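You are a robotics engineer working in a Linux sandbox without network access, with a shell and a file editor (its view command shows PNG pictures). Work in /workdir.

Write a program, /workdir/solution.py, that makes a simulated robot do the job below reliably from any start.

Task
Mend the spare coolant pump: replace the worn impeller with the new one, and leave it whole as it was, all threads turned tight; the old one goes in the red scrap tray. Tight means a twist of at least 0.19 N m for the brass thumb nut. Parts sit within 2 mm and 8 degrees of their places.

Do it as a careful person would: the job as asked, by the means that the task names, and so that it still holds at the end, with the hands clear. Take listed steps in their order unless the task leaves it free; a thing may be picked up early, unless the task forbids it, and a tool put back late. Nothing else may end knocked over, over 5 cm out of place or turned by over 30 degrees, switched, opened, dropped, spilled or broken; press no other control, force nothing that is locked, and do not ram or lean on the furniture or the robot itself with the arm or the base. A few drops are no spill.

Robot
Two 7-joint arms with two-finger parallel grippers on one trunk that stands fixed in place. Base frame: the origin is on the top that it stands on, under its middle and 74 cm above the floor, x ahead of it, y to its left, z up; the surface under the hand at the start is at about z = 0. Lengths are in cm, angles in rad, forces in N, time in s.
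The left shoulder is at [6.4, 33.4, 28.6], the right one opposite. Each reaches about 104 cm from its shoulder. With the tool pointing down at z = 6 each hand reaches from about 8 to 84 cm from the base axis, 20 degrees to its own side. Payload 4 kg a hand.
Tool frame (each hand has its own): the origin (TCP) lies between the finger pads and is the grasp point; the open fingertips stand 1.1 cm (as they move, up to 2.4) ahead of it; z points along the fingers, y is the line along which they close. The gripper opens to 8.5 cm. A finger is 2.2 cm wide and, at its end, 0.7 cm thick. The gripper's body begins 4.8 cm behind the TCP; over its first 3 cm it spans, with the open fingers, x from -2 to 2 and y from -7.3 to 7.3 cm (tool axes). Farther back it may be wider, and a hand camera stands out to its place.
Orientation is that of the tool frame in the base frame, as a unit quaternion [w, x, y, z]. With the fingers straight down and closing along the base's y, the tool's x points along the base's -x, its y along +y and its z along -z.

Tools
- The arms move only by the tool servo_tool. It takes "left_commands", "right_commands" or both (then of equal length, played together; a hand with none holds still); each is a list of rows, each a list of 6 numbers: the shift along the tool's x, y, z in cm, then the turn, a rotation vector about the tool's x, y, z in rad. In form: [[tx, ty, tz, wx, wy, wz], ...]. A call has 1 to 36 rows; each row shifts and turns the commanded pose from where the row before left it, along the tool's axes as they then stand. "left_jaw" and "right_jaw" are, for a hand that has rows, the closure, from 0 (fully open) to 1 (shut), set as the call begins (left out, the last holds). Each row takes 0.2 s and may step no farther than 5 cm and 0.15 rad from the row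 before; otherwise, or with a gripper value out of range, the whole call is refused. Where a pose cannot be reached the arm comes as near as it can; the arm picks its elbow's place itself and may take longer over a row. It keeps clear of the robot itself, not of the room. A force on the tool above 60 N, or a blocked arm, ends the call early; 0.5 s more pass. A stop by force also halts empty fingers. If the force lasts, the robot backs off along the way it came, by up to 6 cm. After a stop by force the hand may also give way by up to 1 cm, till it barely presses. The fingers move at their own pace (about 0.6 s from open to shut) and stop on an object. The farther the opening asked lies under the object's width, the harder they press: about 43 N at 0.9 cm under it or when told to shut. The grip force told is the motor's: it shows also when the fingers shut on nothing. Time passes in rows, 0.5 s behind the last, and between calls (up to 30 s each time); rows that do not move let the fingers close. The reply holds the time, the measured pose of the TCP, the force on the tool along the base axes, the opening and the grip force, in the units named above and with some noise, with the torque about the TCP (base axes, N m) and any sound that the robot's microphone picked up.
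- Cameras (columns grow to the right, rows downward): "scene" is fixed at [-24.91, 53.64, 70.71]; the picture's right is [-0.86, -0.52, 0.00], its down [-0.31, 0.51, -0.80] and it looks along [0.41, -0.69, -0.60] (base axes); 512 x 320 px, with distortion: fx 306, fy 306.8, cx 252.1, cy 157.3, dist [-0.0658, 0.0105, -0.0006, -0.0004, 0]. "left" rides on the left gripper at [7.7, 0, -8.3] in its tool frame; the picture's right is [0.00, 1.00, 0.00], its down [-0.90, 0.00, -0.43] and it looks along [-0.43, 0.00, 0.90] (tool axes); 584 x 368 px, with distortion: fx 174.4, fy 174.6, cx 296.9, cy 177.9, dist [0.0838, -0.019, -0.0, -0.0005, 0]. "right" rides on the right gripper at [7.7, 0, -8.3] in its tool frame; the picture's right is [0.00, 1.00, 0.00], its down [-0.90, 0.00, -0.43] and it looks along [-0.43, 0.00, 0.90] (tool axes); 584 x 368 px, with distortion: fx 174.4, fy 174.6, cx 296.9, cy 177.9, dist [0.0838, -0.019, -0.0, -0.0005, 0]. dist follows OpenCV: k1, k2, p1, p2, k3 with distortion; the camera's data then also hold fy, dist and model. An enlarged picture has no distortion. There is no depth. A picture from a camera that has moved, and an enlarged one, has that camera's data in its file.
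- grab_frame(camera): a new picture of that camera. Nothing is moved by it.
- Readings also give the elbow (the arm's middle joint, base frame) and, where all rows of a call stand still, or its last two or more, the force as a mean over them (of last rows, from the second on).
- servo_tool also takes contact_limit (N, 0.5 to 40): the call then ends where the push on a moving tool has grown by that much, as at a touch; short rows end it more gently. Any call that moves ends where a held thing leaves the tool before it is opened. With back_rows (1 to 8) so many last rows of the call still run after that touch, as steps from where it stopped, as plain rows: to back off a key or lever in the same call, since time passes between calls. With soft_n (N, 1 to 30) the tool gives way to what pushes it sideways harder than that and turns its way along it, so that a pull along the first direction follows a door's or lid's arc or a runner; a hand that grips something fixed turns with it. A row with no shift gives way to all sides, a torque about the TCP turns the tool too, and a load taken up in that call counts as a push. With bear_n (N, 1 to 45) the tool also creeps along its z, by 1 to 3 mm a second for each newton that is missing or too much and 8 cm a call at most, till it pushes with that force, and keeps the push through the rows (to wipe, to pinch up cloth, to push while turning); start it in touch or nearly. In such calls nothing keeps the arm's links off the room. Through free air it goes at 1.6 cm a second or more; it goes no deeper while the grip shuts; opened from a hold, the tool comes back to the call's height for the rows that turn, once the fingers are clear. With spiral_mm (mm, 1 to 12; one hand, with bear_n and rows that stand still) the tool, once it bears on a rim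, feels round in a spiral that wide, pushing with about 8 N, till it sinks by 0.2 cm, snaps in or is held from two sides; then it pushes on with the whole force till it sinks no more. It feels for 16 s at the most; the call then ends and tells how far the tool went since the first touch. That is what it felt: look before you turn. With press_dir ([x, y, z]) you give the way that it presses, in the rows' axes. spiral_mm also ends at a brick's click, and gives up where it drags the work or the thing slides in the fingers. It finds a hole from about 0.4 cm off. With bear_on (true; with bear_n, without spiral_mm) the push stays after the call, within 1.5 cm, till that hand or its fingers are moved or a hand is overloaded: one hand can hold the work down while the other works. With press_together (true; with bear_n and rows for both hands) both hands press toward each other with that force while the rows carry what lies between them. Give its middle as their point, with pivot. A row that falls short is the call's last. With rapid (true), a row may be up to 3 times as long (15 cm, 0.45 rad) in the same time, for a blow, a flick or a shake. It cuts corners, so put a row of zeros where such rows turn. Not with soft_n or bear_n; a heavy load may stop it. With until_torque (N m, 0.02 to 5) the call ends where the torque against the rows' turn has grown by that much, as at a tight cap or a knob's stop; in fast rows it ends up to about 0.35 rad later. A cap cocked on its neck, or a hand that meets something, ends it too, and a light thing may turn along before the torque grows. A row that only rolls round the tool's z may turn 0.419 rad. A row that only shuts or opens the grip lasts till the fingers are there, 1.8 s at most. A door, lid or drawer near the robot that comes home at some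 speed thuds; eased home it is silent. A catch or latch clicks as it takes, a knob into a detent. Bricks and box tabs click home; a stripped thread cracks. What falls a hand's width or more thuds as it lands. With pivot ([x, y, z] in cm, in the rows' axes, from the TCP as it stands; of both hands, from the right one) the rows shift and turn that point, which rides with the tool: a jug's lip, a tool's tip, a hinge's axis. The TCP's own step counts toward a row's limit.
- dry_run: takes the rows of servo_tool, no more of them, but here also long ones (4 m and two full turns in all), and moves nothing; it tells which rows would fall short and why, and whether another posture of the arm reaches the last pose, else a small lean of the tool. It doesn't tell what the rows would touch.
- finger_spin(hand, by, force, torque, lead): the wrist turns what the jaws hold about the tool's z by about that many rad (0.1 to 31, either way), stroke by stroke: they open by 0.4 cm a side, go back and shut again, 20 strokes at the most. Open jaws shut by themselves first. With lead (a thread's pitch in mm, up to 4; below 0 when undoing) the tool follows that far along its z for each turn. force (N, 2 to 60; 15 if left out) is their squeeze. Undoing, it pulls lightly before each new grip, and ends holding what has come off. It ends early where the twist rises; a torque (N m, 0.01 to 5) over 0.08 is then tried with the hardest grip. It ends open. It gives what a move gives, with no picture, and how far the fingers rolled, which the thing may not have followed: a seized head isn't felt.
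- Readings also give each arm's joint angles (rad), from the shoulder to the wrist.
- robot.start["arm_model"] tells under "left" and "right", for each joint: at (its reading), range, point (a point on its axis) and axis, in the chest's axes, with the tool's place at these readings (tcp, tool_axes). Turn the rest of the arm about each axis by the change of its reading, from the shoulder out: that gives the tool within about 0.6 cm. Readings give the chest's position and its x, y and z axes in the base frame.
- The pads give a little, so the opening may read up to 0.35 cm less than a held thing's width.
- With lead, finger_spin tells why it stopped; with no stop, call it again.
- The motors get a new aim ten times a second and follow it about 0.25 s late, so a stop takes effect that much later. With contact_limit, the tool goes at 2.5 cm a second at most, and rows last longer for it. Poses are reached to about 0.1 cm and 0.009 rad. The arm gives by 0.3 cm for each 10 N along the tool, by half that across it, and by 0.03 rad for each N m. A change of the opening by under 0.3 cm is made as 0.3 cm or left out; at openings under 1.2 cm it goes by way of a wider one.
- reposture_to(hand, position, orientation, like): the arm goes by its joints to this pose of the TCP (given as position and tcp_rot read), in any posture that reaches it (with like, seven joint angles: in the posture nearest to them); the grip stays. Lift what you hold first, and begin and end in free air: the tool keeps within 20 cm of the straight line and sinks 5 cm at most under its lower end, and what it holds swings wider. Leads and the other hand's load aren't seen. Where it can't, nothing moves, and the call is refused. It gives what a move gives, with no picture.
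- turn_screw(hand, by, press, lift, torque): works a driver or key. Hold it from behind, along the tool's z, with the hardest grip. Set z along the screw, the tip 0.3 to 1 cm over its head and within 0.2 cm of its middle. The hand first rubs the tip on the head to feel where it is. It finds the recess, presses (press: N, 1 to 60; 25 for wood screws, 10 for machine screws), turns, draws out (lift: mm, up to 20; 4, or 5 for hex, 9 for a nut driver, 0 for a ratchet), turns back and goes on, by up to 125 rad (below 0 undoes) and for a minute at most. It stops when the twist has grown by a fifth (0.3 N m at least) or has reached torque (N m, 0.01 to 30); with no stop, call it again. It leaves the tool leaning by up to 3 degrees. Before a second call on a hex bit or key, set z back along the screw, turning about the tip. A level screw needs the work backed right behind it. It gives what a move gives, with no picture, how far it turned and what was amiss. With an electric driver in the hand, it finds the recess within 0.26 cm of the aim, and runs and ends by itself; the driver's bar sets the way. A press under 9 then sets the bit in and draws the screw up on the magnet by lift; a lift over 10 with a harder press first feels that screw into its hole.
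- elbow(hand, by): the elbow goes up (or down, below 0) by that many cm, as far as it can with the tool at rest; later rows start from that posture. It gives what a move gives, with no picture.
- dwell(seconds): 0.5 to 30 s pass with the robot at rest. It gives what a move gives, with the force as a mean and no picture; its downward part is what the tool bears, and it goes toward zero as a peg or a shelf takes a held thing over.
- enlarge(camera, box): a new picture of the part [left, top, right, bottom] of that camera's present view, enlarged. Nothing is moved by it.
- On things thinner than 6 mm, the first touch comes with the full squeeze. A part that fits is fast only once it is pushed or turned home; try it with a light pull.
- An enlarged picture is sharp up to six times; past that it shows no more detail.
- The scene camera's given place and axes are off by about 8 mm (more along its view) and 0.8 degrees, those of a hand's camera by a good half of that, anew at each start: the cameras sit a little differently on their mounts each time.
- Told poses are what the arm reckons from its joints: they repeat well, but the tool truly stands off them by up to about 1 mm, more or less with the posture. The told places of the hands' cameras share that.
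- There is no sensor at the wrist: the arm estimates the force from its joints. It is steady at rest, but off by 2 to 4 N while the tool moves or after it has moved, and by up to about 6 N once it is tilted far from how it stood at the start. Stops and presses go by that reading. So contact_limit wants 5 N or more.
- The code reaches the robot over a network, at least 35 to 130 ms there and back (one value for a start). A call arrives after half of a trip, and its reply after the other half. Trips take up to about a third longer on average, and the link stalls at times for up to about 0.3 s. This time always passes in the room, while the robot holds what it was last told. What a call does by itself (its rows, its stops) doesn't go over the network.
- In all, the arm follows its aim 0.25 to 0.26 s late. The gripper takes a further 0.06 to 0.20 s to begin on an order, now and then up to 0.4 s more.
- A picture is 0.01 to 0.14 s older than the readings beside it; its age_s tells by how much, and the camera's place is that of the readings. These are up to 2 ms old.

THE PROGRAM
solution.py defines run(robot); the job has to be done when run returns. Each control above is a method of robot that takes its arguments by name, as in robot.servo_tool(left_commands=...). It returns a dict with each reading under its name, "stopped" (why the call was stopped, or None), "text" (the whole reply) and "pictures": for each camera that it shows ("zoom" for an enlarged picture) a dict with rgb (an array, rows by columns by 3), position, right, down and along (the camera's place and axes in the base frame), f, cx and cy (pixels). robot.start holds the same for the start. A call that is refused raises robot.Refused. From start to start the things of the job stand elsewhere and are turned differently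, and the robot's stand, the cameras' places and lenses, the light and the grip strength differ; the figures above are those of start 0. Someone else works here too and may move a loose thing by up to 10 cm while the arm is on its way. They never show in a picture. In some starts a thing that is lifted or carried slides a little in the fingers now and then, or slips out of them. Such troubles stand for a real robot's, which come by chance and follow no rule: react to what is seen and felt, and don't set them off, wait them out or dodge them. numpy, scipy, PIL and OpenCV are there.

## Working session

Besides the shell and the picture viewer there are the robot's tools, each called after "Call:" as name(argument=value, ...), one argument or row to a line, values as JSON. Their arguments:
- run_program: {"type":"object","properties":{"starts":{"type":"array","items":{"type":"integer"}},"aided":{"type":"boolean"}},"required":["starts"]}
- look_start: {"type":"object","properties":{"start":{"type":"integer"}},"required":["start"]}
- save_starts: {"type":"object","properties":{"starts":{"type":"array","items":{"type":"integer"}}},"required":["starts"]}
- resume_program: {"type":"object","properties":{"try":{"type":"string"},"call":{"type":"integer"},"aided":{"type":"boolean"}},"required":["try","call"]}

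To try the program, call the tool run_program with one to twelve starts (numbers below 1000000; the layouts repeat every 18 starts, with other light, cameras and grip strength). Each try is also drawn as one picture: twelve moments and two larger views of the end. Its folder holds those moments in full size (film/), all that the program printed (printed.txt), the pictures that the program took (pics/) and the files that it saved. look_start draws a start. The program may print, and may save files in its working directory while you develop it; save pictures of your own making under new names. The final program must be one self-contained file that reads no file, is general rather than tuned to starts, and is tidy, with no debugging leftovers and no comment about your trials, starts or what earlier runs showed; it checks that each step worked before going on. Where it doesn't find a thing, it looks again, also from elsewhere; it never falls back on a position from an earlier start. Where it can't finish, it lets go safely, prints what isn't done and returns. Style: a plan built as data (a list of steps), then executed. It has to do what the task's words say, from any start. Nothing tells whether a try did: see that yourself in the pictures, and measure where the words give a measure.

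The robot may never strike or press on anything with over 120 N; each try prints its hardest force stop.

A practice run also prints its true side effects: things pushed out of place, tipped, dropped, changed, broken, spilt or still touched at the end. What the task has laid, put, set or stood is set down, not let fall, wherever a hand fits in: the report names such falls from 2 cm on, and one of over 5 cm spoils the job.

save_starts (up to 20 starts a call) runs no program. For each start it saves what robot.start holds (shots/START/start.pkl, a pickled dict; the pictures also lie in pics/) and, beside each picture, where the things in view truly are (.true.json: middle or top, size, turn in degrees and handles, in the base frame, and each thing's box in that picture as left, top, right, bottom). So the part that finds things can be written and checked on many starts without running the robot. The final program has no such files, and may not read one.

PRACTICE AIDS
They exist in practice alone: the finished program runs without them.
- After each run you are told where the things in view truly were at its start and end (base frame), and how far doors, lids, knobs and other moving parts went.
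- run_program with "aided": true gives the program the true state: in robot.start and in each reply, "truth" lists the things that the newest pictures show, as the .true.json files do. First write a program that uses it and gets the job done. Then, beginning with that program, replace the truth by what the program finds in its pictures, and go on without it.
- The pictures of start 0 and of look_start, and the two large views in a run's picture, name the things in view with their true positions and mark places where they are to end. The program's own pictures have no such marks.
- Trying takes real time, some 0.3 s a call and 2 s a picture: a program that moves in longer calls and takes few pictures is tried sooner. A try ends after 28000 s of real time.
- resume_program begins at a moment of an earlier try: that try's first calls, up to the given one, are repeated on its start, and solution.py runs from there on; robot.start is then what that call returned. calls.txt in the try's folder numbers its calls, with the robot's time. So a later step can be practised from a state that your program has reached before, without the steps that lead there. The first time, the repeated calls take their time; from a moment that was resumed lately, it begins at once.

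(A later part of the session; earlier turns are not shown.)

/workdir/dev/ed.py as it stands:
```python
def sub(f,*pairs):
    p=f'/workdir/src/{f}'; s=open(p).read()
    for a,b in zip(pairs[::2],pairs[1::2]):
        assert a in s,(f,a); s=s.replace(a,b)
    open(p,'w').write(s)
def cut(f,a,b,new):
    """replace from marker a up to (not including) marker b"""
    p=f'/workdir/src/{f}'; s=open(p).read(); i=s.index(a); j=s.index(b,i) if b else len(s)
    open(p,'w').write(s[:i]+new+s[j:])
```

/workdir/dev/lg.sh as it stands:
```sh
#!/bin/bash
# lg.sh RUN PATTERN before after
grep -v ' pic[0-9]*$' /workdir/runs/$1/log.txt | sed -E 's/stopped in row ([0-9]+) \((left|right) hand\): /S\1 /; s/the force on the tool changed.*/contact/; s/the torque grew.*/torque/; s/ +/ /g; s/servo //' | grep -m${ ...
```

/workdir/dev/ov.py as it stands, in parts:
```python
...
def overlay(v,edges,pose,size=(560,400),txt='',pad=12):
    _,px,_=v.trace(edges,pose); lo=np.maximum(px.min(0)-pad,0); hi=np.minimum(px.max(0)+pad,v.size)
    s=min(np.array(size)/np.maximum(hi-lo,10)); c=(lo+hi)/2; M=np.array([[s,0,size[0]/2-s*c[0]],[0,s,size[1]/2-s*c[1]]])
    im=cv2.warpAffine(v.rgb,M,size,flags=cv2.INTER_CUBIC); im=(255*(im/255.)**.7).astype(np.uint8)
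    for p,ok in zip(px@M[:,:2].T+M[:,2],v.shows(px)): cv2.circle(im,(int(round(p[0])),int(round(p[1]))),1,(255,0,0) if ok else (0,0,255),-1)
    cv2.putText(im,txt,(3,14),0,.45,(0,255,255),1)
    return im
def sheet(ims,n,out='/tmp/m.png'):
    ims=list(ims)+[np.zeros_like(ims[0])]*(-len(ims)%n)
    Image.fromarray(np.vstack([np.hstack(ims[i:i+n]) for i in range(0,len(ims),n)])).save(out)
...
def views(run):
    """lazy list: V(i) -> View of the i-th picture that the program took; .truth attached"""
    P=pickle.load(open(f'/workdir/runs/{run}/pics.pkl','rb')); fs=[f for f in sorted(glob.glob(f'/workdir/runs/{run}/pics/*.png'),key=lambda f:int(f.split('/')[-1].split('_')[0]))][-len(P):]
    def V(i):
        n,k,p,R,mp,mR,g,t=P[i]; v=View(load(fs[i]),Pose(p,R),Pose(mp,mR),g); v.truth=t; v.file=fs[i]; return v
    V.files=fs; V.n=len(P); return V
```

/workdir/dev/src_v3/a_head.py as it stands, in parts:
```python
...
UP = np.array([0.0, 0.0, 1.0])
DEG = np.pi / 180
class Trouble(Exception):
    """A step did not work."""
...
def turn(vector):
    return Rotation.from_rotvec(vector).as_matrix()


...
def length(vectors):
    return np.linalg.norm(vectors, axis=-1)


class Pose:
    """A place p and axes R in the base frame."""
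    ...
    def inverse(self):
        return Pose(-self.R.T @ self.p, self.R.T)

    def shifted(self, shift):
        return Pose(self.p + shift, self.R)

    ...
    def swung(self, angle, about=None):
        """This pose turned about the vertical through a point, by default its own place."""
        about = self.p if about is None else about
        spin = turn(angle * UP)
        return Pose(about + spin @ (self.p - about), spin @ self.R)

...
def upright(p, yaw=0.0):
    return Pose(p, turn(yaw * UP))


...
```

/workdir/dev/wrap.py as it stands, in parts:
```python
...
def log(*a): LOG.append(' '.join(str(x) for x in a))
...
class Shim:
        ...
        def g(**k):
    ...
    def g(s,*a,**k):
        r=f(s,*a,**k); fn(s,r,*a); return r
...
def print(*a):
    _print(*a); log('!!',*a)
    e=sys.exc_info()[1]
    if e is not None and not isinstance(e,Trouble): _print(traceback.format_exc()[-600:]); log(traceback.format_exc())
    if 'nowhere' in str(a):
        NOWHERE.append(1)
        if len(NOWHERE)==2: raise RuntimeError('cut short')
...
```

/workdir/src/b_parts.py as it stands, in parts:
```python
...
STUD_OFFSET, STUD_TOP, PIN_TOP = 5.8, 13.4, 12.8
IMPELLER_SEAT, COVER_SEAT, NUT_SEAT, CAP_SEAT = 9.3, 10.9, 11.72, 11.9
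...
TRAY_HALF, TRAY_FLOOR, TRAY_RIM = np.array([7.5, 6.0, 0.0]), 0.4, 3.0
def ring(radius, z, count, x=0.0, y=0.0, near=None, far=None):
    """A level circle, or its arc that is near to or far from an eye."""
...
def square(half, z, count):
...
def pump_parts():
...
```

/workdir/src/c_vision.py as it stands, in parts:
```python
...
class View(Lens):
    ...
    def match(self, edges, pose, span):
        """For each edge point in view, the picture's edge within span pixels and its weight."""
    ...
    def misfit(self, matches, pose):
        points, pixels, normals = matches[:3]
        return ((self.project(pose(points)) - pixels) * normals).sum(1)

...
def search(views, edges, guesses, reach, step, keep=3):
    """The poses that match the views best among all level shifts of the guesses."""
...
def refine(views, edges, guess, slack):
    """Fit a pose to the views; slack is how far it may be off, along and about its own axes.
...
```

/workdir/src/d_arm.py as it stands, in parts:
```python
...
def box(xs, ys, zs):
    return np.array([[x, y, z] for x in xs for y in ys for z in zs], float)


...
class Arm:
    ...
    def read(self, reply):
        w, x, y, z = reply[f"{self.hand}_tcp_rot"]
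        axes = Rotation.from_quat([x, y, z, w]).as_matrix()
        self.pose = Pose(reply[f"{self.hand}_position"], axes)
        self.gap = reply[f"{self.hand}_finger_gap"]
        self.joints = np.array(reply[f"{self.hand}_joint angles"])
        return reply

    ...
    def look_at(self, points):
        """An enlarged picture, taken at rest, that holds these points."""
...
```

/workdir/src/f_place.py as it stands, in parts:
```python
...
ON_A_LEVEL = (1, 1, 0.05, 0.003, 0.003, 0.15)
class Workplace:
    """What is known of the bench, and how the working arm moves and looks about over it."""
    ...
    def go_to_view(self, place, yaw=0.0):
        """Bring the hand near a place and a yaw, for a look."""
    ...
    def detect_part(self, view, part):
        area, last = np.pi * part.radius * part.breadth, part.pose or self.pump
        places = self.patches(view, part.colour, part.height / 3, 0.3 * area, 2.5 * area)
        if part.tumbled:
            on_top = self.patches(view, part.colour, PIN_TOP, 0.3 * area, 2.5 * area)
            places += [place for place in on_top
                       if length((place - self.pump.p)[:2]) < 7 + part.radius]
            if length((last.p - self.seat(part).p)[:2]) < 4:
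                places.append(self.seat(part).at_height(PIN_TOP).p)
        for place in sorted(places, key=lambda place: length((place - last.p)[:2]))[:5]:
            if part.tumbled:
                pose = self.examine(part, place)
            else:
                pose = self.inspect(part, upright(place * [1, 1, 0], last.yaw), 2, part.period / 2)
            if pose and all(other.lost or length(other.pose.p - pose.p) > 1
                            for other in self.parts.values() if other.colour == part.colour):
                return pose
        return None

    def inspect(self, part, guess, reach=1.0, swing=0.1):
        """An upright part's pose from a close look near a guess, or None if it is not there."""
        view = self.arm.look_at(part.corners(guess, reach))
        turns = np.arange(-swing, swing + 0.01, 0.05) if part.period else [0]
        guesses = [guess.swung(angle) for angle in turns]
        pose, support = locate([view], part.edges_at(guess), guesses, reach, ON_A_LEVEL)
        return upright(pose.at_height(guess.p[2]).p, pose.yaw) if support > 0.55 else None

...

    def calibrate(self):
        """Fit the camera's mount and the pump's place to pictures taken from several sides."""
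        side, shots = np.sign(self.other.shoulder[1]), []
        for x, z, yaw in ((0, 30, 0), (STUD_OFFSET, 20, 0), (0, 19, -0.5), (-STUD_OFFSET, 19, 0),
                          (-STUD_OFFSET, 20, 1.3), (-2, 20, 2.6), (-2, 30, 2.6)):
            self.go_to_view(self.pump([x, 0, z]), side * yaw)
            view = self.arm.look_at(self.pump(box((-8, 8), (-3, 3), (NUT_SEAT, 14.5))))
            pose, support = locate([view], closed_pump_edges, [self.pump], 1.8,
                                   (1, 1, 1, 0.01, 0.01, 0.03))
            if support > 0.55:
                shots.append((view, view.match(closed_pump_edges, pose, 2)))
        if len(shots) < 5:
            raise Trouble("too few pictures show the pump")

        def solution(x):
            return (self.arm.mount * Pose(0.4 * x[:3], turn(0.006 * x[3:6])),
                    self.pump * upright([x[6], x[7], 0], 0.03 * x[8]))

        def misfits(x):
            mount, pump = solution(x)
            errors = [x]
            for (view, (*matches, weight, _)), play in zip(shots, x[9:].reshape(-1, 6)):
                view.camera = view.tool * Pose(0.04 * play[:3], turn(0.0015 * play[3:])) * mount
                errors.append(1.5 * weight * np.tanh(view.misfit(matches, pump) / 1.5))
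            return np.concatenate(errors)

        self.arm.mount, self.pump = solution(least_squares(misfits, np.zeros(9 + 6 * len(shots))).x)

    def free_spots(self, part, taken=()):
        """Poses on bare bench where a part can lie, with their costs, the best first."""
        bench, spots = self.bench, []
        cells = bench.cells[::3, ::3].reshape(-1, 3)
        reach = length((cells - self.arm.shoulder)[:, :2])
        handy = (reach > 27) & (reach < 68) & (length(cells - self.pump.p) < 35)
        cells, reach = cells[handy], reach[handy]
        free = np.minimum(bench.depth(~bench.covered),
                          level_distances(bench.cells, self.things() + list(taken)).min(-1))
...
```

Call:
run_program(
  starts=[100,101,102,103,104,105,106,107,108,109,110,111],
  aided=false,
)

```text
start 100: the program ran to its end; ended at 807 s after 422 calls; force stops 0; side effects: none; picture: runs/037_start100/film.png
truly, at the start (base frame, cm): new impeller middle [17.7, 32.1, 1.3], turned 112.0 degrees; pump cover middle [13.8, 15.0, 12.7], turned 90.0 degrees; brass thumb nut middle [13.8, 9.2, 12.5], turned 90.0 degrees; brass thumb nut middle [13.8, 20.8, 12.5], turned 90.0 degrees; red scrap tray top [4.3, -16.3, 0.4], turned 78.0 degrees
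truly, at the end (base frame, cm): new impeller middle [13.8, 15.0, 10.6], turned 90.0 degrees; pump cover middle [13.8, 15.1, 12.7], turned 90.0 degrees; brass thumb nut middle [13.8, 9.2, 12.4], turned 5.0 degrees; brass thumb nut middle [13.8, 20.8, 12.4], turned 56.0 degrees; worn impeller middle [4.4, -16.2, 1.7], turned 150.0 degrees; red scrap tray top [4.3, -16.3, 0.4], turned 78.0 degrees; red scrap tray middle [4.3, -16.3, 1.5], turned 78.0 degrees
done

start 101: the program ran to its end; ended at 802 s after 366 calls; force stops 0; side effects: none; picture: runs/037_start101/film.png
truly, at the start (base frame, cm): new impeller middle [20.8, 19.9, 1.3], turned -108.0 degrees; pump cover middle [13.8, 5.0, 12.7], turned 90.0 degrees; brass thumb nut middle [13.8, -0.8, 12.5], turned 90.0 degrees; brass thumb nut middle [13.8, 10.8, 12.5], turned 90.0 degrees; red scrap tray top [11.4, -13.2, 0.4], turned 92.0 degrees
truly, at the end (base frame, cm): pump cover middle [13.8, 5.0, 12.7], turned 90.0 degrees; brass thumb nut middle [13.8, -0.8, 12.4], turned 8.0 degrees; brass thumb nut middle [13.8, 10.8, 12.4], turned 13.0 degrees; worn impeller middle [11.6, -13.0, 1.7], turned 150.0 degrees; red scrap tray top [11.4, -13.2, 0.4], turned 92.0 degrees; red scrap tray middle [11.4, -13.2, 1.5], turned 92.0 degrees
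done

start 102: the program ran to its end; ended at 1038 s after 496 calls; force stops 0; side effects: none; picture: runs/037_start102/film.png
truly, at the start (base frame, cm): new impeller middle [23.4, 55.1, 1.3], turned 110.0 degrees; pump cover middle [13.8, 20.0, 12.7], turned 90.0 degrees; brass thumb nut middle [13.8, 14.2, 12.5], turned 90.0 degrees; brass thumb nut middle [13.8, 25.8, 12.5], turned 90.0 degrees; red scrap tray top [18.7, -5.3, 0.4], turned 61.0 degrees; red scrap tray middle [18.7, -5.3, 1.5], turned 61.0 degrees
truly, at the end (base frame, cm): new impeller middle [13.8, 20.0, 10.6], turned 180.0 degrees; pump cover middle [13.8, 20.0, 12.7], turned 90.0 degrees; brass thumb nut middle [13.8, 14.2, 12.4], turned 33.0 degrees; brass thumb nut middle [13.8, 25.8, 12.4], turned 145.0 degrees; worn impeller middle [19.0, -5.2, 1.7], turned 90.0 degrees; red scrap tray top [18.7, -5.3, 0.4], turned 61.0 degrees; red scrap tray middle [18.7, -5.3, 1.5], turned 61.0 degrees
done

start 103: the program ran to its end; ended at 762 s after 370 calls; force stops 0; side effects: none; picture: runs/037_start103/film.png
truly, at the start (base frame, cm): new impeller middle [22.9, 29.9, 1.3], turned 145.0 degrees; pump cover middle [13.8, 15.0, 12.7], turned 90.0 degrees; brass thumb nut middle [13.8, 9.2, 12.5], turned 90.0 degrees; brass thumb nut middle [13.8, 20.8, 12.5], turned 90.0 degrees; red scrap tray top [13.7, -11.6, 0.4], turned 88.0 degrees; red scrap tray middle [13.7, -11.6, 1.5], turned 88.0 degrees
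truly, at the end (base frame, cm): new impeller middle [13.8, 15.0, 10.6], turned -180.0 degrees; pump cover middle [13.8, 15.0, 12.7], turned 90.0 degrees; brass thumb nut middle [13.8, 9.2, 12.4], turned -61.0 degrees; brass thumb nut middle [13.8, 20.8, 12.4], turned 145.0 degrees; worn impeller middle [14.4, -11.2, 1.7], turned 90.0 degrees; red scrap tray top [13.7, -11.6, 0.4], turned 88.0 degrees; red scrap tray middle [13.7, -11.6, 1.5], turned 88.0 degrees
done

start 104: the program ran to its end; ended at 982 s after 451 calls; force stops 0; side effects: none; picture: runs/037_start104/film.png
truly, at the start (base frame, cm): new impeller middle [18.2, 22.9, 1.3], turned 50.0 degrees; pump cover middle [13.8, 5.0, 12.7], turned 90.0 degrees; brass thumb nut middle [13.8, -0.8, 12.5], turned 90.0 degrees; brass thumb nut middle [13.8, 10.8, 12.5], turned 90.0 degrees; red scrap tray top [20.3, -15.5, 0.4], turned 93.0 degrees; red scrap tray middle [20.3, -15.5, 1.5], turned 93.0 degrees
truly, at the end (base frame, cm): new impeller middle [13.8, 5.0, 10.6], turned 89.0 degrees; pump cover middle [13.8, 5.0, 12.7], turned 90.0 degrees; brass thumb nut middle [13.8, -0.8, 12.4], turned 38.0 degrees; brass thumb nut middle [13.8, 10.8, 12.4], turned 12.0 degrees; worn impeller middle [20.4, -14.8, 1.7], turned 90.0 degrees; red scrap tray top [20.3, -15.5, 0.4], turned 93.0 degrees; red scrap tray middle [20.3, -15.5, 1.5], turned 93.0 degrees
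pull off the shaft cap: the cap slipped out of the fingers
fit the new impeller: the new impeller slipped out of the fingers
done

start 105: the program ran to its end; ended at 827 s after 384 calls; force stops 0; side effects: none; picture: runs/037_start105/film.png
truly, at the start (base frame, cm): new impeller middle [22.6, 28.1, 1.3], turned 41.0 degrees; pump cover middle [13.8, 15.0, 12.7], turned 90.0 degrees; brass thumb nut middle [13.8, 9.2, 12.5], turned 90.0 degrees; brass thumb nut middle [13.8, 20.8, 12.5], turned 90.0 degrees; red scrap tray top [17.1, -10.3, 0.4], turned 112.0 degrees; red scrap tray middle [17.1, -10.3, 1.5], turned 112.0 degrees
truly, at the end (base frame, cm): new impeller middle [13.8, 15.0, 10.6], turned 90.0 degrees; pump cover middle [13.8, 15.0, 12.7], turned 90.0 degrees; brass thumb nut middle [13.8, 9.2, 12.4], turned 19.0 degrees; brass thumb nut middle [13.8, 20.8, 12.4], turned 57.0 degrees; worn impeller middle [17.2, -10.3, 1.7], turned 91.0 degrees; red scrap tray top [17.1, -10.3, 0.4], turned 112.0 degrees; red scrap tray middle [17.1, -10.3, 1.5], turned 112.0 degrees
done

start 106: the program ran to its end; ended at 824 s after 395 calls; force stops 0; side effects: none; picture: runs/037_start106/film.png
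truly, at the start (base frame, cm): new impeller middle [23.4, 35.9, 1.3], turned 172.0 degrees; pump cover middle [13.8, 15.0, 12.7], turned 90.0 degrees; brass thumb nut middle [13.8, 9.2, 12.5], turned 90.0 degrees; brass thumb nut middle [13.8, 20.8, 12.5], turned 90.0 degrees; red scrap tray top [18.5, -9.6, 0.4], turned 62.0 degrees; red scrap tray middle [18.5, -9.6, 1.5], turned 62.0 degrees
truly, at the end (base frame, cm): new impeller middle [13.8, 15.0, 10.6], turned -90.0 degrees; pump cover middle [13.8, 15.0, 12.7], turned 90.0 degrees; brass thumb nut middle [13.8, 9.2, 12.4], turned 16.0 degrees; brass thumb nut middle [13.8, 20.8, 12.4], turned 60.0 degrees; worn impeller middle [18.7, -9.4, 1.7], turned 90.0 degrees; red scrap tray top [18.5, -9.6, 0.4], turned 62.0 degrees; red scrap tray middle [18.5, -9.6, 1.5], turned 62.0 degrees
done

start 107: the program ran to its end; ended at 775 s after 353 calls; force stops 0; side effects: none; picture: runs/037_start107/film.png
truly, at the start (base frame, cm): new impeller middle [17.5, 19.6, 1.3], turned 158.0 degrees; pump cover middle [13.8, 5.0, 12.7], turned 90.0 degrees; brass thumb nut middle [13.8, -0.8, 12.5], turned 90.0 degrees; brass thumb nut middle [13.8, 10.8, 12.5], turned 90.0 degrees; red scrap tray top [17.8, -18.5, 0.4], turned 72.0 degrees; red scrap tray middle [17.8, -18.5, 1.5], turned 72.0 degrees
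truly, at the end (base frame, cm): pump cover middle [13.8, 5.1, 12.7], turned 90.0 degrees; brass thumb nut middle [13.8, -0.8, 12.4], turned 10.0 degrees; brass thumb nut middle [13.8, 10.8, 12.4], turned 14.0 degrees; worn impeller middle [18.2, -18.4, 1.7], turned 119.0 degrees; red scrap tray top [17.8, -18.5, 0.4], turned 72.0 degrees; red scrap tray middle [17.8, -18.5, 1.5], turned 72.0 degrees
done

start 108: the program ran to its end; ended at 757 s after 366 calls; force stops 0; side effects: none; picture: runs/037_start108/film.png
truly, at the start (base frame, cm): new impeller middle [15.1, -25.6, 1.3], turned 58.0 degrees; pump cover middle [11.2, -10.0, 12.7], turned -90.0 degrees; brass thumb nut middle [11.2, -4.2, 12.5], turned -90.0 degrees; brass thumb nut middle [11.2, -15.8, 12.5], turned -90.0 degrees; leaflet middle [41.6, -38.2, 13.3], turned -105.0 degrees
truly, at the end (base frame, cm): new impeller middle [11.2, -10.0, 10.6], turned 90.0 degrees; pump cover middle [11.2, -10.1, 12.7], turned -90.0 degrees; white shaft cap middle [11.2, -10.0, 12.6], turned -75.0 degrees; brass thumb nut middle [11.2, -4.2, 12.4], turned -2.0 degrees; brass thumb nut middle [11.2, -15.8, 12.4], turned -13.0 degrees; worn impeller middle [9.6, 16.7, 1.7], turned -151.0 degrees; red scrap tray top [9.3, 17.2, 0.4], turned -83.0 degrees; red scrap tray middle [9.3, 17.2, 1.5], turned -83.0 degrees
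unscrew the far nut: the far nut slipped out of the fingers
done

start 109: the program ran to its end; ended at 836 s after 419 calls; force stops 0; side effects: none; picture: runs/037_start109/film.png
truly, at the start (base frame, cm): new impeller middle [2.1, 21.5, 1.3], turned 20.0 degrees; pump cover middle [13.8, 15.0, 12.7], turned 90.0 degrees; brass thumb nut middle [13.8, 9.2, 12.5], turned 90.0 degrees; brass thumb nut middle [13.8, 20.8, 12.5], turned 90.0 degrees; red scrap tray top [11.3, -17.0, 0.4], turned 120.0 degrees
truly, at the end (base frame, cm): pump cover middle [13.8, 15.1, 12.7], turned 90.0 degrees; brass thumb nut middle [13.8, 9.2, 12.4], turned 1.0 degrees; brass thumb nut middle [13.8, 20.8, 12.4], turned 61.0 degrees; worn impeller middle [11.0, -16.7, 1.7], turned 150.0 degrees; red scrap tray top [11.3, -17.0, 0.4], turned 120.0 degrees; red scrap tray middle [11.3, -17.0, 1.5], turned 120.0 degrees
put on the cover: the cover slipped out of the fingers
done

start 110: the program ran to its end; ended at 1037 s after 591 calls; force stops 0; side effects: none; picture: runs/037_start110/film.png
truly, at the start (base frame, cm): new impeller middle [17.1, 23.7, 1.3], turned -57.0 degrees; pump cover middle [13.8, 5.0, 12.7], turned 90.0 degrees; brass thumb nut middle [13.8, -0.8, 12.5], turned 90.0 degrees; brass thumb nut middle [13.8, 10.8, 12.5], turned 90.0 degrees; red scrap tray top [6.5, -16.7, 0.4], turned 55.0 degrees
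truly, at the end (base frame, cm): new impeller middle [13.8, 5.0, 10.6], turned -91.0 degrees; pump cover middle [13.8, 5.0, 12.7], turned 90.0 degrees; brass thumb nut middle [13.8, -0.8, 12.4], turned 28.0 degrees; brass thumb nut middle [13.8, 10.8, 12.4], turned 1.0 degrees; worn impeller middle [6.3, -16.9, 1.7], turned 120.0 degrees; red scrap tray top [6.5, -16.7, 0.4], turned 55.0 degrees; red scrap tray middle [6.5, -16.7, 1.5], turned 55.0 degrees
find the pump, the tray and the new impeller: too few pictures show the pump
find the pump, the tray and the new impeller: too few pictures show the pump
find the pump, the tray and the new impeller: too few pictures show the pump
find the pump, the tray and the new impeller: too few pictures show the pump
find the pump, the tray and the new impeller: too few pictures show the pump
find the pump, the tray and the new impeller: too few pictures show the pump
done

start 111: the program ran to its end; ended at 766 s after 374 calls; force stops 0; side effects: none; picture: runs/037_start111/film.png
truly, at the start (base frame, cm): new impeller middle [25.8, -10.8, 1.3], turned 50.0 degrees; pump cover middle [11.2, -10.0, 12.7], turned -90.0 degrees; brass thumb nut middle [11.2, -4.2, 12.5], turned -90.0 degrees; brass thumb nut middle [11.2, -15.8, 12.5], turned -90.0 degrees; red scrap tray top [21.3, 13.5, 0.4], turned -96.0 degrees; leaflet middle [32.9, -43.3, 13.3], turned -88.0 degrees
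truly, at the end (base frame, cm): new impeller middle [11.2, -10.0, 10.6], turned 0.0 degrees; pump cover middle [11.2, -10.1, 12.7], turned -90.0 degrees; white shaft cap middle [11.2, -10.0, 12.6], turned -90.0 degrees; brass thumb nut middle [11.2, -4.2, 12.4], turned -2.0 degrees; brass thumb nut middle [11.2, -15.8, 12.4], turned -96.0 degrees; worn impeller middle [21.2, 13.3, 1.7], turned -94.0 degrees; red scrap tray top [21.3, 13.5, 0.4], turned -96.0 degrees; red scrap tray middle [21.3, 13.5, 1.5], turned -96.0 degrees
done
```

```bash
cd /workdir; W=150 dev/lg.sh 037_start110 'too few' 60 0 | grep -v '#' | tail -22; grep 'closed_pump' runs/037_start110/log.txt | awk '{for(i=1;i<=NF;i++) if($i=="sup") printf $(i+1)" "}'; echo; for r in runs/037* runs/036*; do echo -n "${r#runs/} "; sed '/== step 1 /q' $r/log.txt | grep closed_pump | tail -7 | awk '{for(i=1;i<=NF;i++) if($i=="sup") printf $(i+1)" "}'; echo; done
```

```text
== step 0 find the pump, the tray and the new impeller at call 0 t 0 cpu 0
 locate closed_pump_edges [13.67 5.33 -1.51] y90.0 t0.2 sup 0.98 d [-0.47 0.15 -1.51]
 locate closed_pump_edges [13.67 5.33 -1.51] y90.0 t0.2 sup 0.98 d [-0.76 -0.15 -1.51]
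 locate closed_pump_edges [13.67 5.33 -1.51] y90.0 t0.2 sup 0.98 d [-0.47 0.15 -1.51]
 locate tray_edges [ 7.24 -15.06 0. ] y55.4 t0.0 sup 0.75 d [0.16 0.83 0. ]
 locate edges [17.22 23.43 -0. ] y122.6 t0.0 sup 0.59 d [-0.35 0.08 -0. ]
 inspect new impeller [17.22 23.43 0. ] y122.6 t0.0 true []
 locate closed_pump_edges [13.76 5.32 -1.2 ] y90.0 t0.4 sup 0.91 d [ 0.09 -0.01 -1.2 ]
 locate closed_pump_edges [14.32 6.43 0.08] y90.4 t0.3 sup 0.30 d [0.65 1.1 0.08]
 locate closed_pump_edges [14.46 5.57 -0.04] y90.0 t0.2 sup 0.30 d [ 0.79 0.24 -0.04]
 locate closed_pump_edges [13.72 5.13 -1.19] y90.2 t0.5 sup 0.63 d [ 0.05 -0.2 -1.19]
 locate closed_pump_edges [13.39 4.9 -1.27] y89.8 t0.3 sup 0.95 d [-0.28 -0.43 -1.27]
 locate closed_pump_edges [13.58 4.76 -0.76] y89.8 t0.6 sup 0.31 d [-0.09 -0.57 -0.76]
 locate closed_pump_edges [13.7 4.58 -1.26] y90.1 t0.4 sup 0.91 d [ 0.03 -0.75 -1.26]
!! find the pump, the tray and the new impeller: too few pictures show the pump
0.98 0.98 0.98 0.91 0.30 0.30 0.63 0.95 0.31 0.91 0.99 0.99 0.99 0.92 0.32 0.32 0.28 0.96 0.63 0.89 1.00 1.00 1.00 0.90 0.31 0.31 0.29 0.97 0.73 0.96 0.99 0.99 0.99 0.91 0.28 0.32 0.29 0.96 0.93 0.95 0.99 0.99 0.99 0.90 0.37 0.30 0.30 0.96 0.94 0.93 0.98 0.98 0.98 0.93 0.29 0.32 0.30 0.93 0.94 0.94 0.98 0.98 0.98 0.92 0.33 0.93 0.30 0.84 0.91 0.88 
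037_start100 0.89 0.91 0.88 0.89 0.98 0.95 0.93 
037_start101 0.88 0.93 0.92 0.95 0.94 0.95 0.93 
037_start102 0.87 0.40 0.72 0.39 0.97 0.89 0.93 
037_start103 0.89 0.93 0.89 0.94 0.96 0.96 0.92 
037_start104 0.79 0.91 0.88 0.95 0.89 0.96 0.93 
037_start105 0.83 0.92 0.87 0.93 0.91 0.95 0.91 
037_start106 0.83 0.92 0.88 0.94 0.81 0.93 0.91 
037_start107 0.88 0.95 0.89 0.95 0.76 0.94 0.93 
037_start108 0.91 0.96 0.96 0.93 0.95 0.92 0.92 
037_start109 0.89 0.44 0.72 0.49 0.91 0.91 0.93 
037_start110 0.92 0.33 0.93 0.30 0.84 0.91 0.88 
037_start111 0.95 0.96 0.94 0.95 0.93 0.95 0.94 
036_start21 0.94 0.96 0.97 0.96 0.92 0.96 0.97 
036_start24 0.91 0.91 0.88 0.91 0.97 0.96 0.95 
036_start25 0.90 0.91 0.91 0.92 0.93 0.95 0.97 
036_start27 0.95 0.96 0.96 0.92 0.96 0.91 0.95 
036_start33 0.84 0.93 0.92 0.92 0.91 0.98 0.94 
036_start37 0.78 0.84 0.88 0.90 0.81 0.87 0.86 
036_start38 0.85 0.89 0.87 0.95 0.91 0.96 0.95 
036_start40 0.83 0.93 0.76 0.47 0.66 0.85 0.83 
036_start44 0.93 0.96 0.96 0.94 0.97 0.92 0.92 
036_start47 0.83 0.89 0.89 0.94 0.96 0.96 0.95 
036_start49 0.95 0.91 0.93 0.93 0.95 0.95 0.98 
036_start66 0.86 0.93 0.90 0.94 0.93 0.97 0.94 
```

```bash
cd /workdir && cat > /tmp/e.py <<'E'
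exec(open('/workdir/dev/ed.py').read())
cut('f_place.py','    def calibrate(self):','    def free_spots','''    def calibrate(self):
        """Fit the camera's mount and the pump's place to pictures taken from several sides."""
        side, shots, seen = np.sign(self.other.shoulder[1]), [], self.pump
        for x, z, yaw in ((0, 30, 0), (STUD_OFFSET, 20, 0), (0, 19, -0.5), (-STUD_OFFSET, 19, 0),
                          (-STUD_OFFSET, 20, 1.3), (-2, 20, 2.6), (-2, 30, 2.6)):
            with suppress(OutOfReach):
                self.go_to_view(self.pump([x, 0, z]), side * yaw)
                view = self.arm.look_at(seen(box((-8, 8), (-3, 3), (NUT_SEAT, 14.5))))
                guesses = [seen.shifted(rise * UP) for rise in (-0.7, 0, 0.7)]
                pose, support = locate([view], closed_pump_edges, guesses, 1.8,
                                       (1, 1, 1, 0.01, 0.01, 0.03))
                if support > 0.7:
                    seen = pose
                    shots.append((view, view.match(closed_pump_edges, pose, 1.5)))
        if len(shots) < 5:
            raise Trouble("too few pictures show the pump")

        def solution(x):
            return (self.arm.mount * Pose(0.5 * x[:3], turn(0.008 * x[3:6])),
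                    self.pump * upright([x[6], x[7], 0], 0.03 * x[8]))

        def misfits(x):
            mount, pump = solution(x)
            errors = [x]
            for (view, (*matches, weight, _)), play in zip(shots, x[9:].reshape(-1, 6)):
                view.camera = view.tool * Pose(0.04 * play[:3], turn(0.0015 * play[3:])) * mount
                errors.append(weight * view.misfit(matches, pump))
            return np.concatenate(errors)

        self.arm.mount, self.pump = solution(least_squares(misfits, np.zeros(9 + 6 * len(shots))).x)

''')
sub('f_place.py','''            else:
                pose = self.inspect(part, upright(place * [1, 1, 0], last.yaw), 2, part.period / 2)
''','''            else:
                if self.failures:
                    self.go_to_view(place + 15 * UP, self.arm.pose.yaw)
                pose = self.inspect(part, upright(place * [1, 1, 0], last.yaw), 2, part.period / 2)
''')
E
python3 /tmp/e.py; cat > dev/t_cal2.py <<'E'
exec(open('/workdir/dev/ov.py').read())
import zlib,re
_loc=locate; SUP=[]
def locate(*a):
    r=_loc(*a); SUP.append(r[1]); return r
_ls=least_squares
def least_squares(f,x):
    r=_ls(f,x); SUP.append(np.abs(r.x[9:]).max()); return r
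for d in sorted(sum((glob.glob('/workdir/runs/'+a) for a in sys.argv[1:]),[])):
    run=d.split('/')[-1]; L=open(d+'/log.txt').read().split('== step 1 ')[0]
    last=int(re.findall(r'enlarge pic(\d+)',L)[-1]); V=views(run); vs=[V(i) for i in range(last-6,last+1)]
    S=pickle.loads(zlib.decompress(open(d+'/state1.bin','rb').read())); A=[a for a in S['arms'] if a['hand']==S['hand']][0]
    m0=Pose(*A['mount'][1:]); p0=Pose(*S['job']['pump'][1:])
    first=np.array(re.findall(r'closed_pump_edges \[(.*?)\]',L)[0].split(),float)
    class O: pass
    w=Workplace.__new__(Workplace); w.arm=O(); w.other=O(); w.other.shoulder=[0,1,0]; it=iter(vs)
    told=w.arm.mount=vs[0].tool.inverse()*vs[0].camera; w.arm.look_at=lambda p:next(it); w.go_to_view=lambda *a:None
    w.pump=upright(first*[1,1,0] if length((first-p0.p)[:2])<2 else p0.p,p0.yaw); SUP.clear(); w.calibrate()
    print(run[9:],' '.join('%.2f'%s for s in SUP),'off',np.round((told.inverse()*w.arm.mount).p,1),'dm',np.round(w.arm.mount(m0.inverse()([0,0,2]))-[0,0,2],2),'dp',np.round(w.pump.p-p0.p,2)[:2],np.round(w.pump.p[:2],2))
E
python3 dev/t_cal2.py '037*' '036_start40' '036_start37'
```

```text
37 0.79 0.83 0.86 0.89 0.78 0.85 0.86 1.09 off [-0.1 -0.1  0.2] dm [-0.01 -0.    0.  ] dp [ 0. -0.] [13.82 15.02]
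40 0.85 0.91 0.77 0.89 0.84 0.88 0.83 1.47 off [ 0.2 -0.1 -1.1] dm [-0.01  0.   -0.  ] dp [-0.  0.] [11.23 -9.98]
100 0.89 0.91 0.88 0.90 0.98 0.95 0.93 1.30 off [-0.7  0.3  0.2] dm [-0.01  0.    0.01] dp [-0. -0.] [13.73 15.05]
101 0.89 0.93 0.94 0.95 0.94 0.95 0.95 1.26 off [-0.3 -0.1 -0.6] dm [ 0.    0.   -0.01] dp [-0.  0.] [13.8   5.07]
102 0.88 0.94 0.93 0.90 0.98 0.95 0.93 1.88 off [ 0.1 -0.1  1. ] dm [-0.01  0.01  0.03] dp [ 0.01 -0.01] [13.73 20.02]
103 0.89 0.93 0.89 0.94 0.96 0.97 0.93 1.54 off [-0.5  0.5 -0.4] dm [ 0.   -0.01 -0.02] dp [0. 0.] [13.81 15.03]
104 0.79 0.87 0.85 0.93 0.79 0.91 0.91 1.22 off [ 0.4 -0.2 -0.2] dm [-0.01 -0.    0.  ] dp [ 0. -0.] [13.79  5.01]
105 0.83 0.90 0.85 0.92 0.84 0.94 0.91 1.11 off [-0.2 -0.3 -0.4] dm [-0.01  0.    0.  ] dp [ 0. -0.] [13.82 14.99]
106 0.84 0.88 0.85 0.93 0.74 0.81 0.90 0.82 off [-0.1 -0.2 -0.5] dm [-0.01 -0.    0.  ] dp [0. 0.] [13.82 14.98]
107 0.89 0.94 0.90 0.95 0.91 0.96 0.94 1.10 off [-0.2  0.  -0.7] dm [-0.    0.   -0.03] dp [-0.  0.] [13.8   5.01]
108 0.92 0.96 0.96 0.96 0.94 0.93 0.96 1.70 off [-0.1 -0.1 -0.9] dm [ 0.01  0.   -0.02] dp [ 0.01 -0.  ] [ 11.22 -10.03]
109 0.89 0.92 0.92 0.88 0.94 0.95 0.94 2.75 off [ 0.3  0.5 -0.7] dm [ 0.01 -0.01 -0.02] dp [0.   0.01] [13.84 15.01]
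110 0.92 0.88 0.93 0.96 0.97 0.96 0.98 2.87 off [ 0.4  0.3 -1.3] dm [ 0.01 -0.02 -0.06] dp [0.01 0.01] [13.83  4.94]
111 0.95 0.97 0.95 0.95 0.92 0.95 0.96 1.40 off [-0.  -0.2 -0.8] dm [ 0.    0.   -0.01] dp [0. 0.] [ 11.26 -10.03]
```

```bash
cd /workdir && sed -i 's/if support > 0.7:/if support > 0.62:/' src/f_place.py && cat > dev/margins.py <<'E'
import sys,glob,re,collections,numpy as np
D=collections.defaultdict(list)
for d in sorted(sum((glob.glob('/workdir/runs/'+a) for a in sys.argv[1:]),[])):
    run=d.split('_start')[-1]; sup=None; step=0
    try: L=open(d+'/log.txt').read().split('\n')
    except: continue
    for l in L:
        if l.startswith('== step'): step=int(l.split()[2])
        m=re.search(r'locate (\w+).*sup ([\d.]+) d \[(.*)\]',l)
        if m:
            sup=float(m.group(2)); dd=np.linalg.norm(np.array(m.group(3).split(),float))
            if m.group(1) in('tray_edges','closed_pump_edges'): D[m.group(1)+str(step)].append((sup,run))
        m=re.search(r'inspect (\D+?) (\[|None)',l)
        if m: D['inspect '+m.group(1).replace('near ','').replace('far ','')+('0' if step==0 else '')].append((sup,run))
        m=re.search(r' held (\w+) ',l)
        if m and m.group(1) in('True','False'): D[f'held{step:02}'].append((sup,run)); D['heldshift'].append((-round(dd,2),f'{run}/{step}'))
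        m=re.search(r'any 2 (\D+?) \[.*sup ([\d.]+)',l)
        if m: D['any2 '+m.group(1)].append((float(m.group(2)),run))
        m=re.search(r'#(\d+) .* F \[(.*?)\]',l)
        if m: D['force'].append((-round(np.linalg.norm(np.array(m.group(2).split(),float))),f'{run}#{m.group(1)}'))
        m=re.search(r'carry (\D+?) (\d+) ',l)
        if m: D['carry'].append((-int(m.group(2)),f'{run}/{step}'))
        if 'first touch' in l or 'blocked' in l or 'REFUSED' in l or 'thud' in l or 'crack' in l: print(run,step,re.sub(' +',' ',l)[:200])
for k in sorted(D): print(k,len(D[k]),' '.join(f'{abs(a)}({b})' for a,b in sorted(D[k])[:7]))
E
python3 dev/margins.py '037*'
```

```text
104 4  #145 t343.7 servo r 11 [23.43 9.4 13.32] y0.3 t0.3 F [ 0.1 -0.8 0.5] g 0.0 37 e64 ['heard: thud', 'stopped in row 8 (right hand): the held thing left the tool; the commanded pose is now the measured 
any2 cap 4 0.42(104) 0.87(104) 0.87(104) 0.93(104)
any2 cover 1 0.98(109)
any2 far nut 1 0.73(108)
any2 new impeller 1 0.8(104)
carry 148 60(105/9) 57(105/3) 35(100/5) 35(111/7) 34(101/9) 33(107/9) 33(111/9)
closed_pump_edges0 180 0.28(110) 0.28(110) 0.29(110) 0.29(110) 0.29(110) 0.3(110) 0.3(110)
force 2954 9(105#216) 8(106#118) 7(101#258) 7(101#316) 7(106#120) 7(111#342) 7(111#352)
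held01 12 0.87(101) 0.87(110) 0.89(105) 0.91(103) 0.92(106) 0.93(100) 0.93(104)
held02 12 0.89(102) 0.89(109) 0.9(101) 0.9(104) 0.9(107) 0.91(103) 0.92(105)
held03 12 0.85(105) 0.85(107) 0.86(104) 0.88(106) 0.9(103) 0.91(100) 0.91(102)
held04 12 0.92(104) 0.93(107) 0.93(110) 0.93(111) 0.94(108) 0.95(100) 0.95(101)
held05 12 0.85(106) 0.88(100) 0.91(107) 0.91(108) 0.92(104) 0.93(102) 0.93(109)
held06 12 0.77(107) 0.79(104) 0.8(103) 0.81(111) 0.82(105) 0.82(110) 0.87(109)
held07 12 0.94(106) 0.96(102) 0.96(103) 0.96(104) 0.96(108) 0.97(105) 0.97(111)
held09 12 0.85(106) 0.86(104) 0.87(107) 0.9(103) 0.91(100) 0.92(102) 0.93(105)
held10 12 0.87(110) 0.88(102) 0.91(101) 0.93(104) 0.93(105) 0.93(106) 0.93(109)
held11 12 0.89(111) 0.9(110) 0.92(107) 0.93(101) 0.93(106) 0.94(100) 0.94(105)
heldshift 120 0.27(106/2) 0.23(105/1) 0.21(109/2) 0.15(104/2) 0.13(101/1) 0.13(110/9) 0.11(101/10)
inspect cap 61 0.08(104) 0.88(104) 0.91(104) 0.91(111) 0.92(105) 0.92(107) 0.93(105)
inspect cover 37 0.8(106) 0.81(104) 0.82(105) 0.86(102) 0.86(103) 0.86(107) 0.88(100)
inspect new impeller 39 0.47(109) 0.55(104) 0.63(105) 0.66(107) 0.66(110) 0.68(103) 0.7(104)
inspect new impeller0 17 0.44(111) 0.46(111) 0.53(111) 0.54(106) 0.54(111) 0.59(110) 0.61(106)
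inspect nut 71 0.78(103) 0.79(109) 0.79(111) 0.8(101) 0.8(102) 0.8(104) 0.8(106)
inspect worn impeller 12 0.79(106) 0.8(104) 0.81(105) 0.86(111) 0.87(102) 0.9(109) 0.92(103)
tray_edges0 18 0.75(107) 0.75(110) 0.75(110) 0.75(110) 0.75(110) 0.75(110) 0.75(110)
tray_edges5 38 0.45(101) 0.49(109) 0.5(109) 0.51(100) 0.53(102) 0.53(110) 0.54(101)
```

```bash
cd /workdir && sed '/== step 1 /q' runs/037_start111/log.txt | grep -B2 'inspect' | grep -v '^--' | sed -E 's/ +/ /g' | paste - - - | cut -c1-150;  grep -B2 'inspect new impeller None' runs/037_start{109,104,106}/log.txt -h| grep -v '^--' | sed -E 's/ +/ /g' | paste - - - | cut -c1-150; for s in 101 109 100 102; do echo == $s;  sed -n '/== step 5/,/== step 6/p' runs/037_start$s/log.txt | grep -B1 'tray_edges' | grep -v '^--'| sed -E 's/ +/ /g' | paste - - | cut -c1-150; done
```

```text
 #14 enlarge pic4	 locate edges [ 25.18 -10.41 -0.01] y-129.9 t0.0 sup 0.53 d [-0.23 -0.11 -0.01]	 inspect new impeller None true []
 #19 enlarge pic6	 locate edges [ 25.18 -10.69 -0.01] y-129.2 t0.0 sup 0.46 d [-0.2 0.05 -0.01]	 inspect new impeller None true []
 #21 enlarge pic7	 locate edges [ 37.29 -52.08 0. ] y-70.4 t0.0 sup 0.44 d [-0.8 0.75 0. ]	 inspect new impeller None true []
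 #26 enlarge pic9	 locate edges [ 25.13 -10.3 -0.03] y-129.2 t0.1 sup 0.54 d [-0.17 -0.39 -0.03]	 inspect new impeller None true []
 #31 enlarge pic11	 locate edges [ 26.23 -10.48 -0.03] y-129.9 t0.1 sup 0.66 d [ 0.27 0.29 -0.03]	 inspect new impeller [ 26.23 -10.48 0. ] y-129.9 t0
 #194 enlarge pic32	 locate edges [ 2.29 21.51 -0.02] y111.2 t0.0 sup 0.47 d [-1.04 0.21 -0.02]	 inspect new impeller None true []
 #14 enlarge pic4	 locate edges [23.56 34.95 -0.02] y81.5 t0.0 sup 0.54 d [-0.25 0.14 -0.02]	 inspect new impeller None true []
== 101
 #161 grab_frame pic26	 locate tray_edges [ 11.56 -12.97 -0.05] y93.3 t0.0 sup 0.65 d [-1.65 -1.65 -0.05]
 #164 grab_frame pic27	 locate tray_edges [ 11.25 -12.49 0.02] y89.9 t0.0 sup 0.45 d [-1.05 -2.36 0.02]
 #167 grab_frame pic28	 locate tray_edges [ 11.61 -13.08 -0.03] y91.4 t0.0 sup 0.54 d [-0.27 -0.14 -0.03]
 #170 grab_frame pic29	 locate tray_edges [ 11.3 -13.26 -0.02] y91.9 t0.0 sup 0.65 d [ 0.42 -0.59 -0.02]
 #180 grab_frame pic31	 locate tray_edges [ 11.55 -12.84 -0.02] y91.7 t0.0 sup 0.62 d [-0.21 0.11 -0.02]
== 109
 #170 grab_frame pic26	 locate tray_edges [ 10.95 -16.89 0.01] y119.6 t0.0 sup 0.63 d [-2.24 -0.94 0.01]
 #173 grab_frame pic27	 locate tray_edges [ 11.52 -16.86 -0.02] y119.4 t0.0 sup 0.58 d [-0.42 -2.33 -0.02]
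 #183 grab_frame pic29	 locate tray_edges [ 11.16 -16.78 -0.02] y119.5 t0.0 sup 0.49 d [-0.78 0.17 -0.02]
 #186 grab_frame pic30	 locate tray_edges [ 11.35 -17.11 -0.03] y119.8 t0.0 sup 0.50 d [ 0.84 -0.35 -0.03]
 #189 grab_frame pic31	 locate tray_edges [ 11.39 -17.09 -0.02] y119.1 t0.0 sup 0.71 d [ 0.63 -1.03 -0.02]
== 100
 #170 grab_frame pic26	 locate tray_edges [ 4.37 -15.97 -0.05] y78.3 t0.1 sup 0.65 d [-1.21 -2.97 -0.05]
 #173 grab_frame pic27	 locate tray_edges [ 4.41 -15.82 -0.03] y78.8 t0.1 sup 0.62 d [-1.34 -2.8 -0.03]
 #183 grab_frame pic29	 locate tray_edges [ 4.23 -16.3 -0.03] y76.2 t0.0 sup 0.51 d [-0.41 0.02 -0.03]
 #186 grab_frame pic30	 locate tray_edges [ 4.02 -16.28 -0.03] y78.0 t0.0 sup 0.81 d [ 0.87 -0.12 -0.03]
== 102
 #229 grab_frame pic26	 locate tray_edges [18.79 -5.25 -0.07] y60.7 t0.0 sup 0.97 d [-2.27 -0.57 -0.07]
 #239 grab_frame pic28	 locate tray_edges [18.66 -5.26 -0.03] y58.7 t0.0 sup 0.53 d [-0.45 -0.55 -0.03]
 #242 grab_frame pic29	 locate tray_edges [18.38 -5.43 -0.02] y60.9 t0.0 sup 0.75 d [ 0.9 -0.26 -0.02]
```

```bash
cd /workdir && cat > /tmp/a.py <<'E'
exec(open('/workdir/dev/ov.py').read())
ims=[]
for run,i,p,y in (('111',4,[25.18,-10.41],-129.9),('111',6,[25.18,-10.69],-129.2),('111',7,[37.29,-52.08],-70),('109',32,[2.29,21.51],111.2)):
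    v=views('037_start'+run)(i); ims.append(overlay(v,impeller_edges,upright(p+[0],y*DEG),size=(300,240),txt=f'{run} {i}',pad=30))
for run,i,p,y in (('101',27,[11.25,-12.49],89.9),('101',28,[11.61,-13.08],91.4),('109',29,[11.16,-16.78],119.5),('102',28,[18.66,-5.26],58.7)):
    v=views('037_start'+run)(i); ims.append(overlay(v,tray_edges,upright(p+[0],y*DEG),size=(300,240),txt=f'{run} {i}'))
sheet(ims,4)
E
python3 /tmp/a.py
```

```text
(no output)
```

View /tmp/m.png

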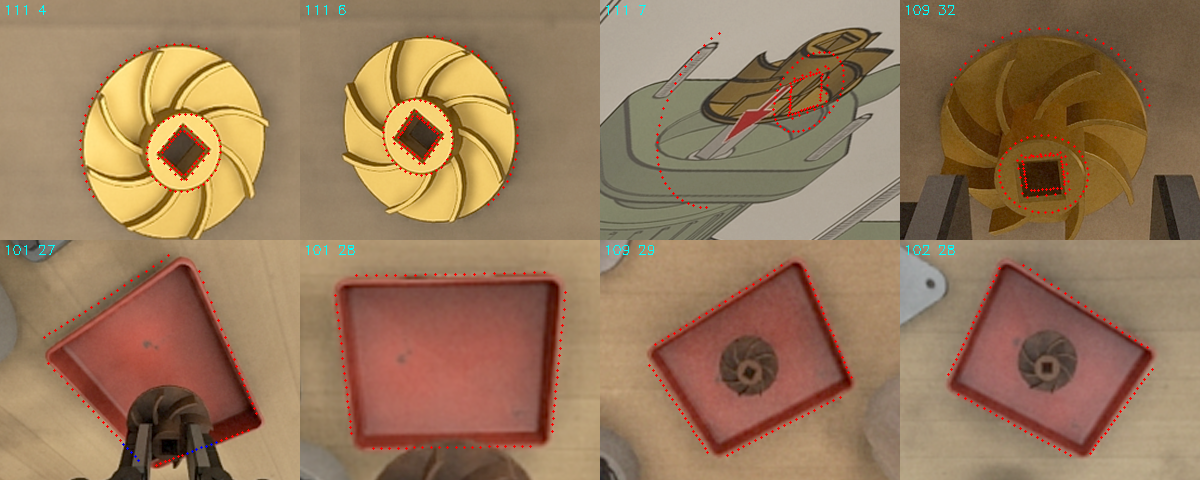

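```bash
cd /workdir && cat > dev/t_far.py <<'E'
exec(open('/workdir/dev/ov.py').read())
import re
P=pump_parts()['new impeller']
def e2(eye): return np.vstack([ring(1.06, 2.6, 40), square(0.57, 2.6, 5), square(0.465, 2.5, 9), ring(2.8, 0.05, 72, near=eye)])
def e3(eye): return np.vstack([ring(1.08, 2.6, 40), square(0.55, 2.6, 9), ring(2.8, 0.05, 72, near=eye)])
rows=[]
for d in sorted(glob.glob('/workdir/runs/03[367]*')):
    run=d.split('/')[-1]; L=open(d+'/log.txt').read().split('== step 1 ')[0]; V=views(run)
    for i,p,y,s in re.findall(r'pic(\d+)\n\s+locate (?:impeller_)?edges \[(.*?)\] y(\S+) .*sup (\S+)',L)[:5]:
        v=V(int(i)); g=upright(np.array(p.split(),float)*[1,1,0],float(y)*DEG)
        FREE=(1,1,1,.003,.003,.15)
        r=[refine([v],e2,g,ON_A_LEVEL)[1],refine([v],e2,g,FREE)[1],refine([v],e3,g,ON_A_LEVEL)[1],refine([v],e3,g,FREE)[1],refine([v],P.outline,g,ON_A_LEVEL)[1],refine([v],P.outline,g,FREE)[1]]
        rows.append((r,run[9:],i,g.p[:2].round()))
for r in sorted(rows,key=lambda r:r[0][0])[:14]: print(np.round(r[0],2),*r[1:])
print(np.median([r[0] for r in rows],0),len(rows))
print('tray')
rows=[]
def t1(eye): return square(TRAY_HALF, TRAY_RIM, 20)
def t2(eye): return np.vstack([square(TRAY_HALF, TRAY_RIM, 20),square(TRAY_HALF-[.4,.4,0], TRAY_RIM, 20)])
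def t3(eye): return square(TRAY_HALF-[.4,.4,0], TRAY_RIM, 20)
def t4(eye): return square(TRAY_HALF-[.2,.2,0], TRAY_RIM, 20)
for d in sorted(glob.glob('/workdir/runs/03[67]*')):
    run=d.split('/')[-1]; L=open(d+'/log.txt').read(); V=views(run)
    for i,p,y,s in re.findall(r'pic(\d+)\n\s+locate tray_edges \[(.*?)\] y(\S+) .*sup (\S+)',L)[-5:]:
        v=V(int(i)); g=upright(np.array(p.split(),float)*[1,1,0],float(y)*DEG)
        gs=[g.swung(a*DEG).shifted([.1,.1,0]) for a in (-7,-2,3,8)]
        rows.append(([locate([v],t,gs,5,ON_A_LEVEL)[1] for t in (t1,t2,t3,t4)],run[9:],i))
for r in sorted(rows,key=lambda r:r[0][0])[:8]: print(np.round(r[0],2),*r[1:])
print(np.percentile([r[0] for r in rows],[0,10,50],0),len(rows))
E
timeout 570 python3 dev/t_far.py
```

```text
[0.42 0.45 0.4  0.47 0.37 0.34] 111 7 [ 37. -52.]
[0.44 0.7  0.7  0.97 0.66 0.73] 111 6 [ 25. -11.]
[0.52 0.64 0.81 0.76 0.71 0.88] 111 4 [ 25. -10.]
[0.54 0.74 0.49 0.69 0.6  0.66] 106 4 [24. 35.]
[0.54 0.82 0.74 0.89 0.79 0.84] 111 9 [ 25. -10.]
[0.57 0.83 0.65 0.88 0.71 0.88] 110 4 [17. 23.]
[0.61 0.6  0.76 0.98 0.82 0.77] 21 4 [ 25. -11.]
[0.61 0.91 0.6  0.85 0.55 0.79] 40 4 [ 15. -25.]
[0.61 0.82 0.65 0.87 0.43 0.72] 106 6 [24. 35.]
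[0.62 0.61 0.71 0.95 0.77 0.77] 21 4 [ 25. -10.]
[0.63 0.86 0.69 0.93 0.59 0.73] 33 4 [22. 28.]
[0.65 0.86 0.7  0.93 0.62 0.69] 33 4 [22. 28.]
[0.65 0.79 0.9  0.98 0.73 0.79] 111 11 [ 26. -10.]
[0.68 0.68 0.61 0.62 0.56 0.57] 37 4 [ 2. 22.]
[0.766 0.824 0.762 0.867 0.72  0.748] 41
tray
[0.48 0.49 0.57 0.9 ] 44 22
[0.49 0.45 0.64 0.88] 100 26
[0.49 0.62 0.75 1.  ] 109 29
[0.49 0.45 0.69 0.89] 37 23
[0.49 0.51 0.61 0.76] 24 23
[0.49 0.48 0.57 0.9 ] 37 22
[0.5  0.62 1.   1.  ] 25 23
[0.5  0.62 0.75 1.  ] 38 27
[[0.478 0.436 0.487 0.588]
 [0.514 0.493 0.5   0.763]
 [0.713 0.569 0.654 0.922]] 92
```

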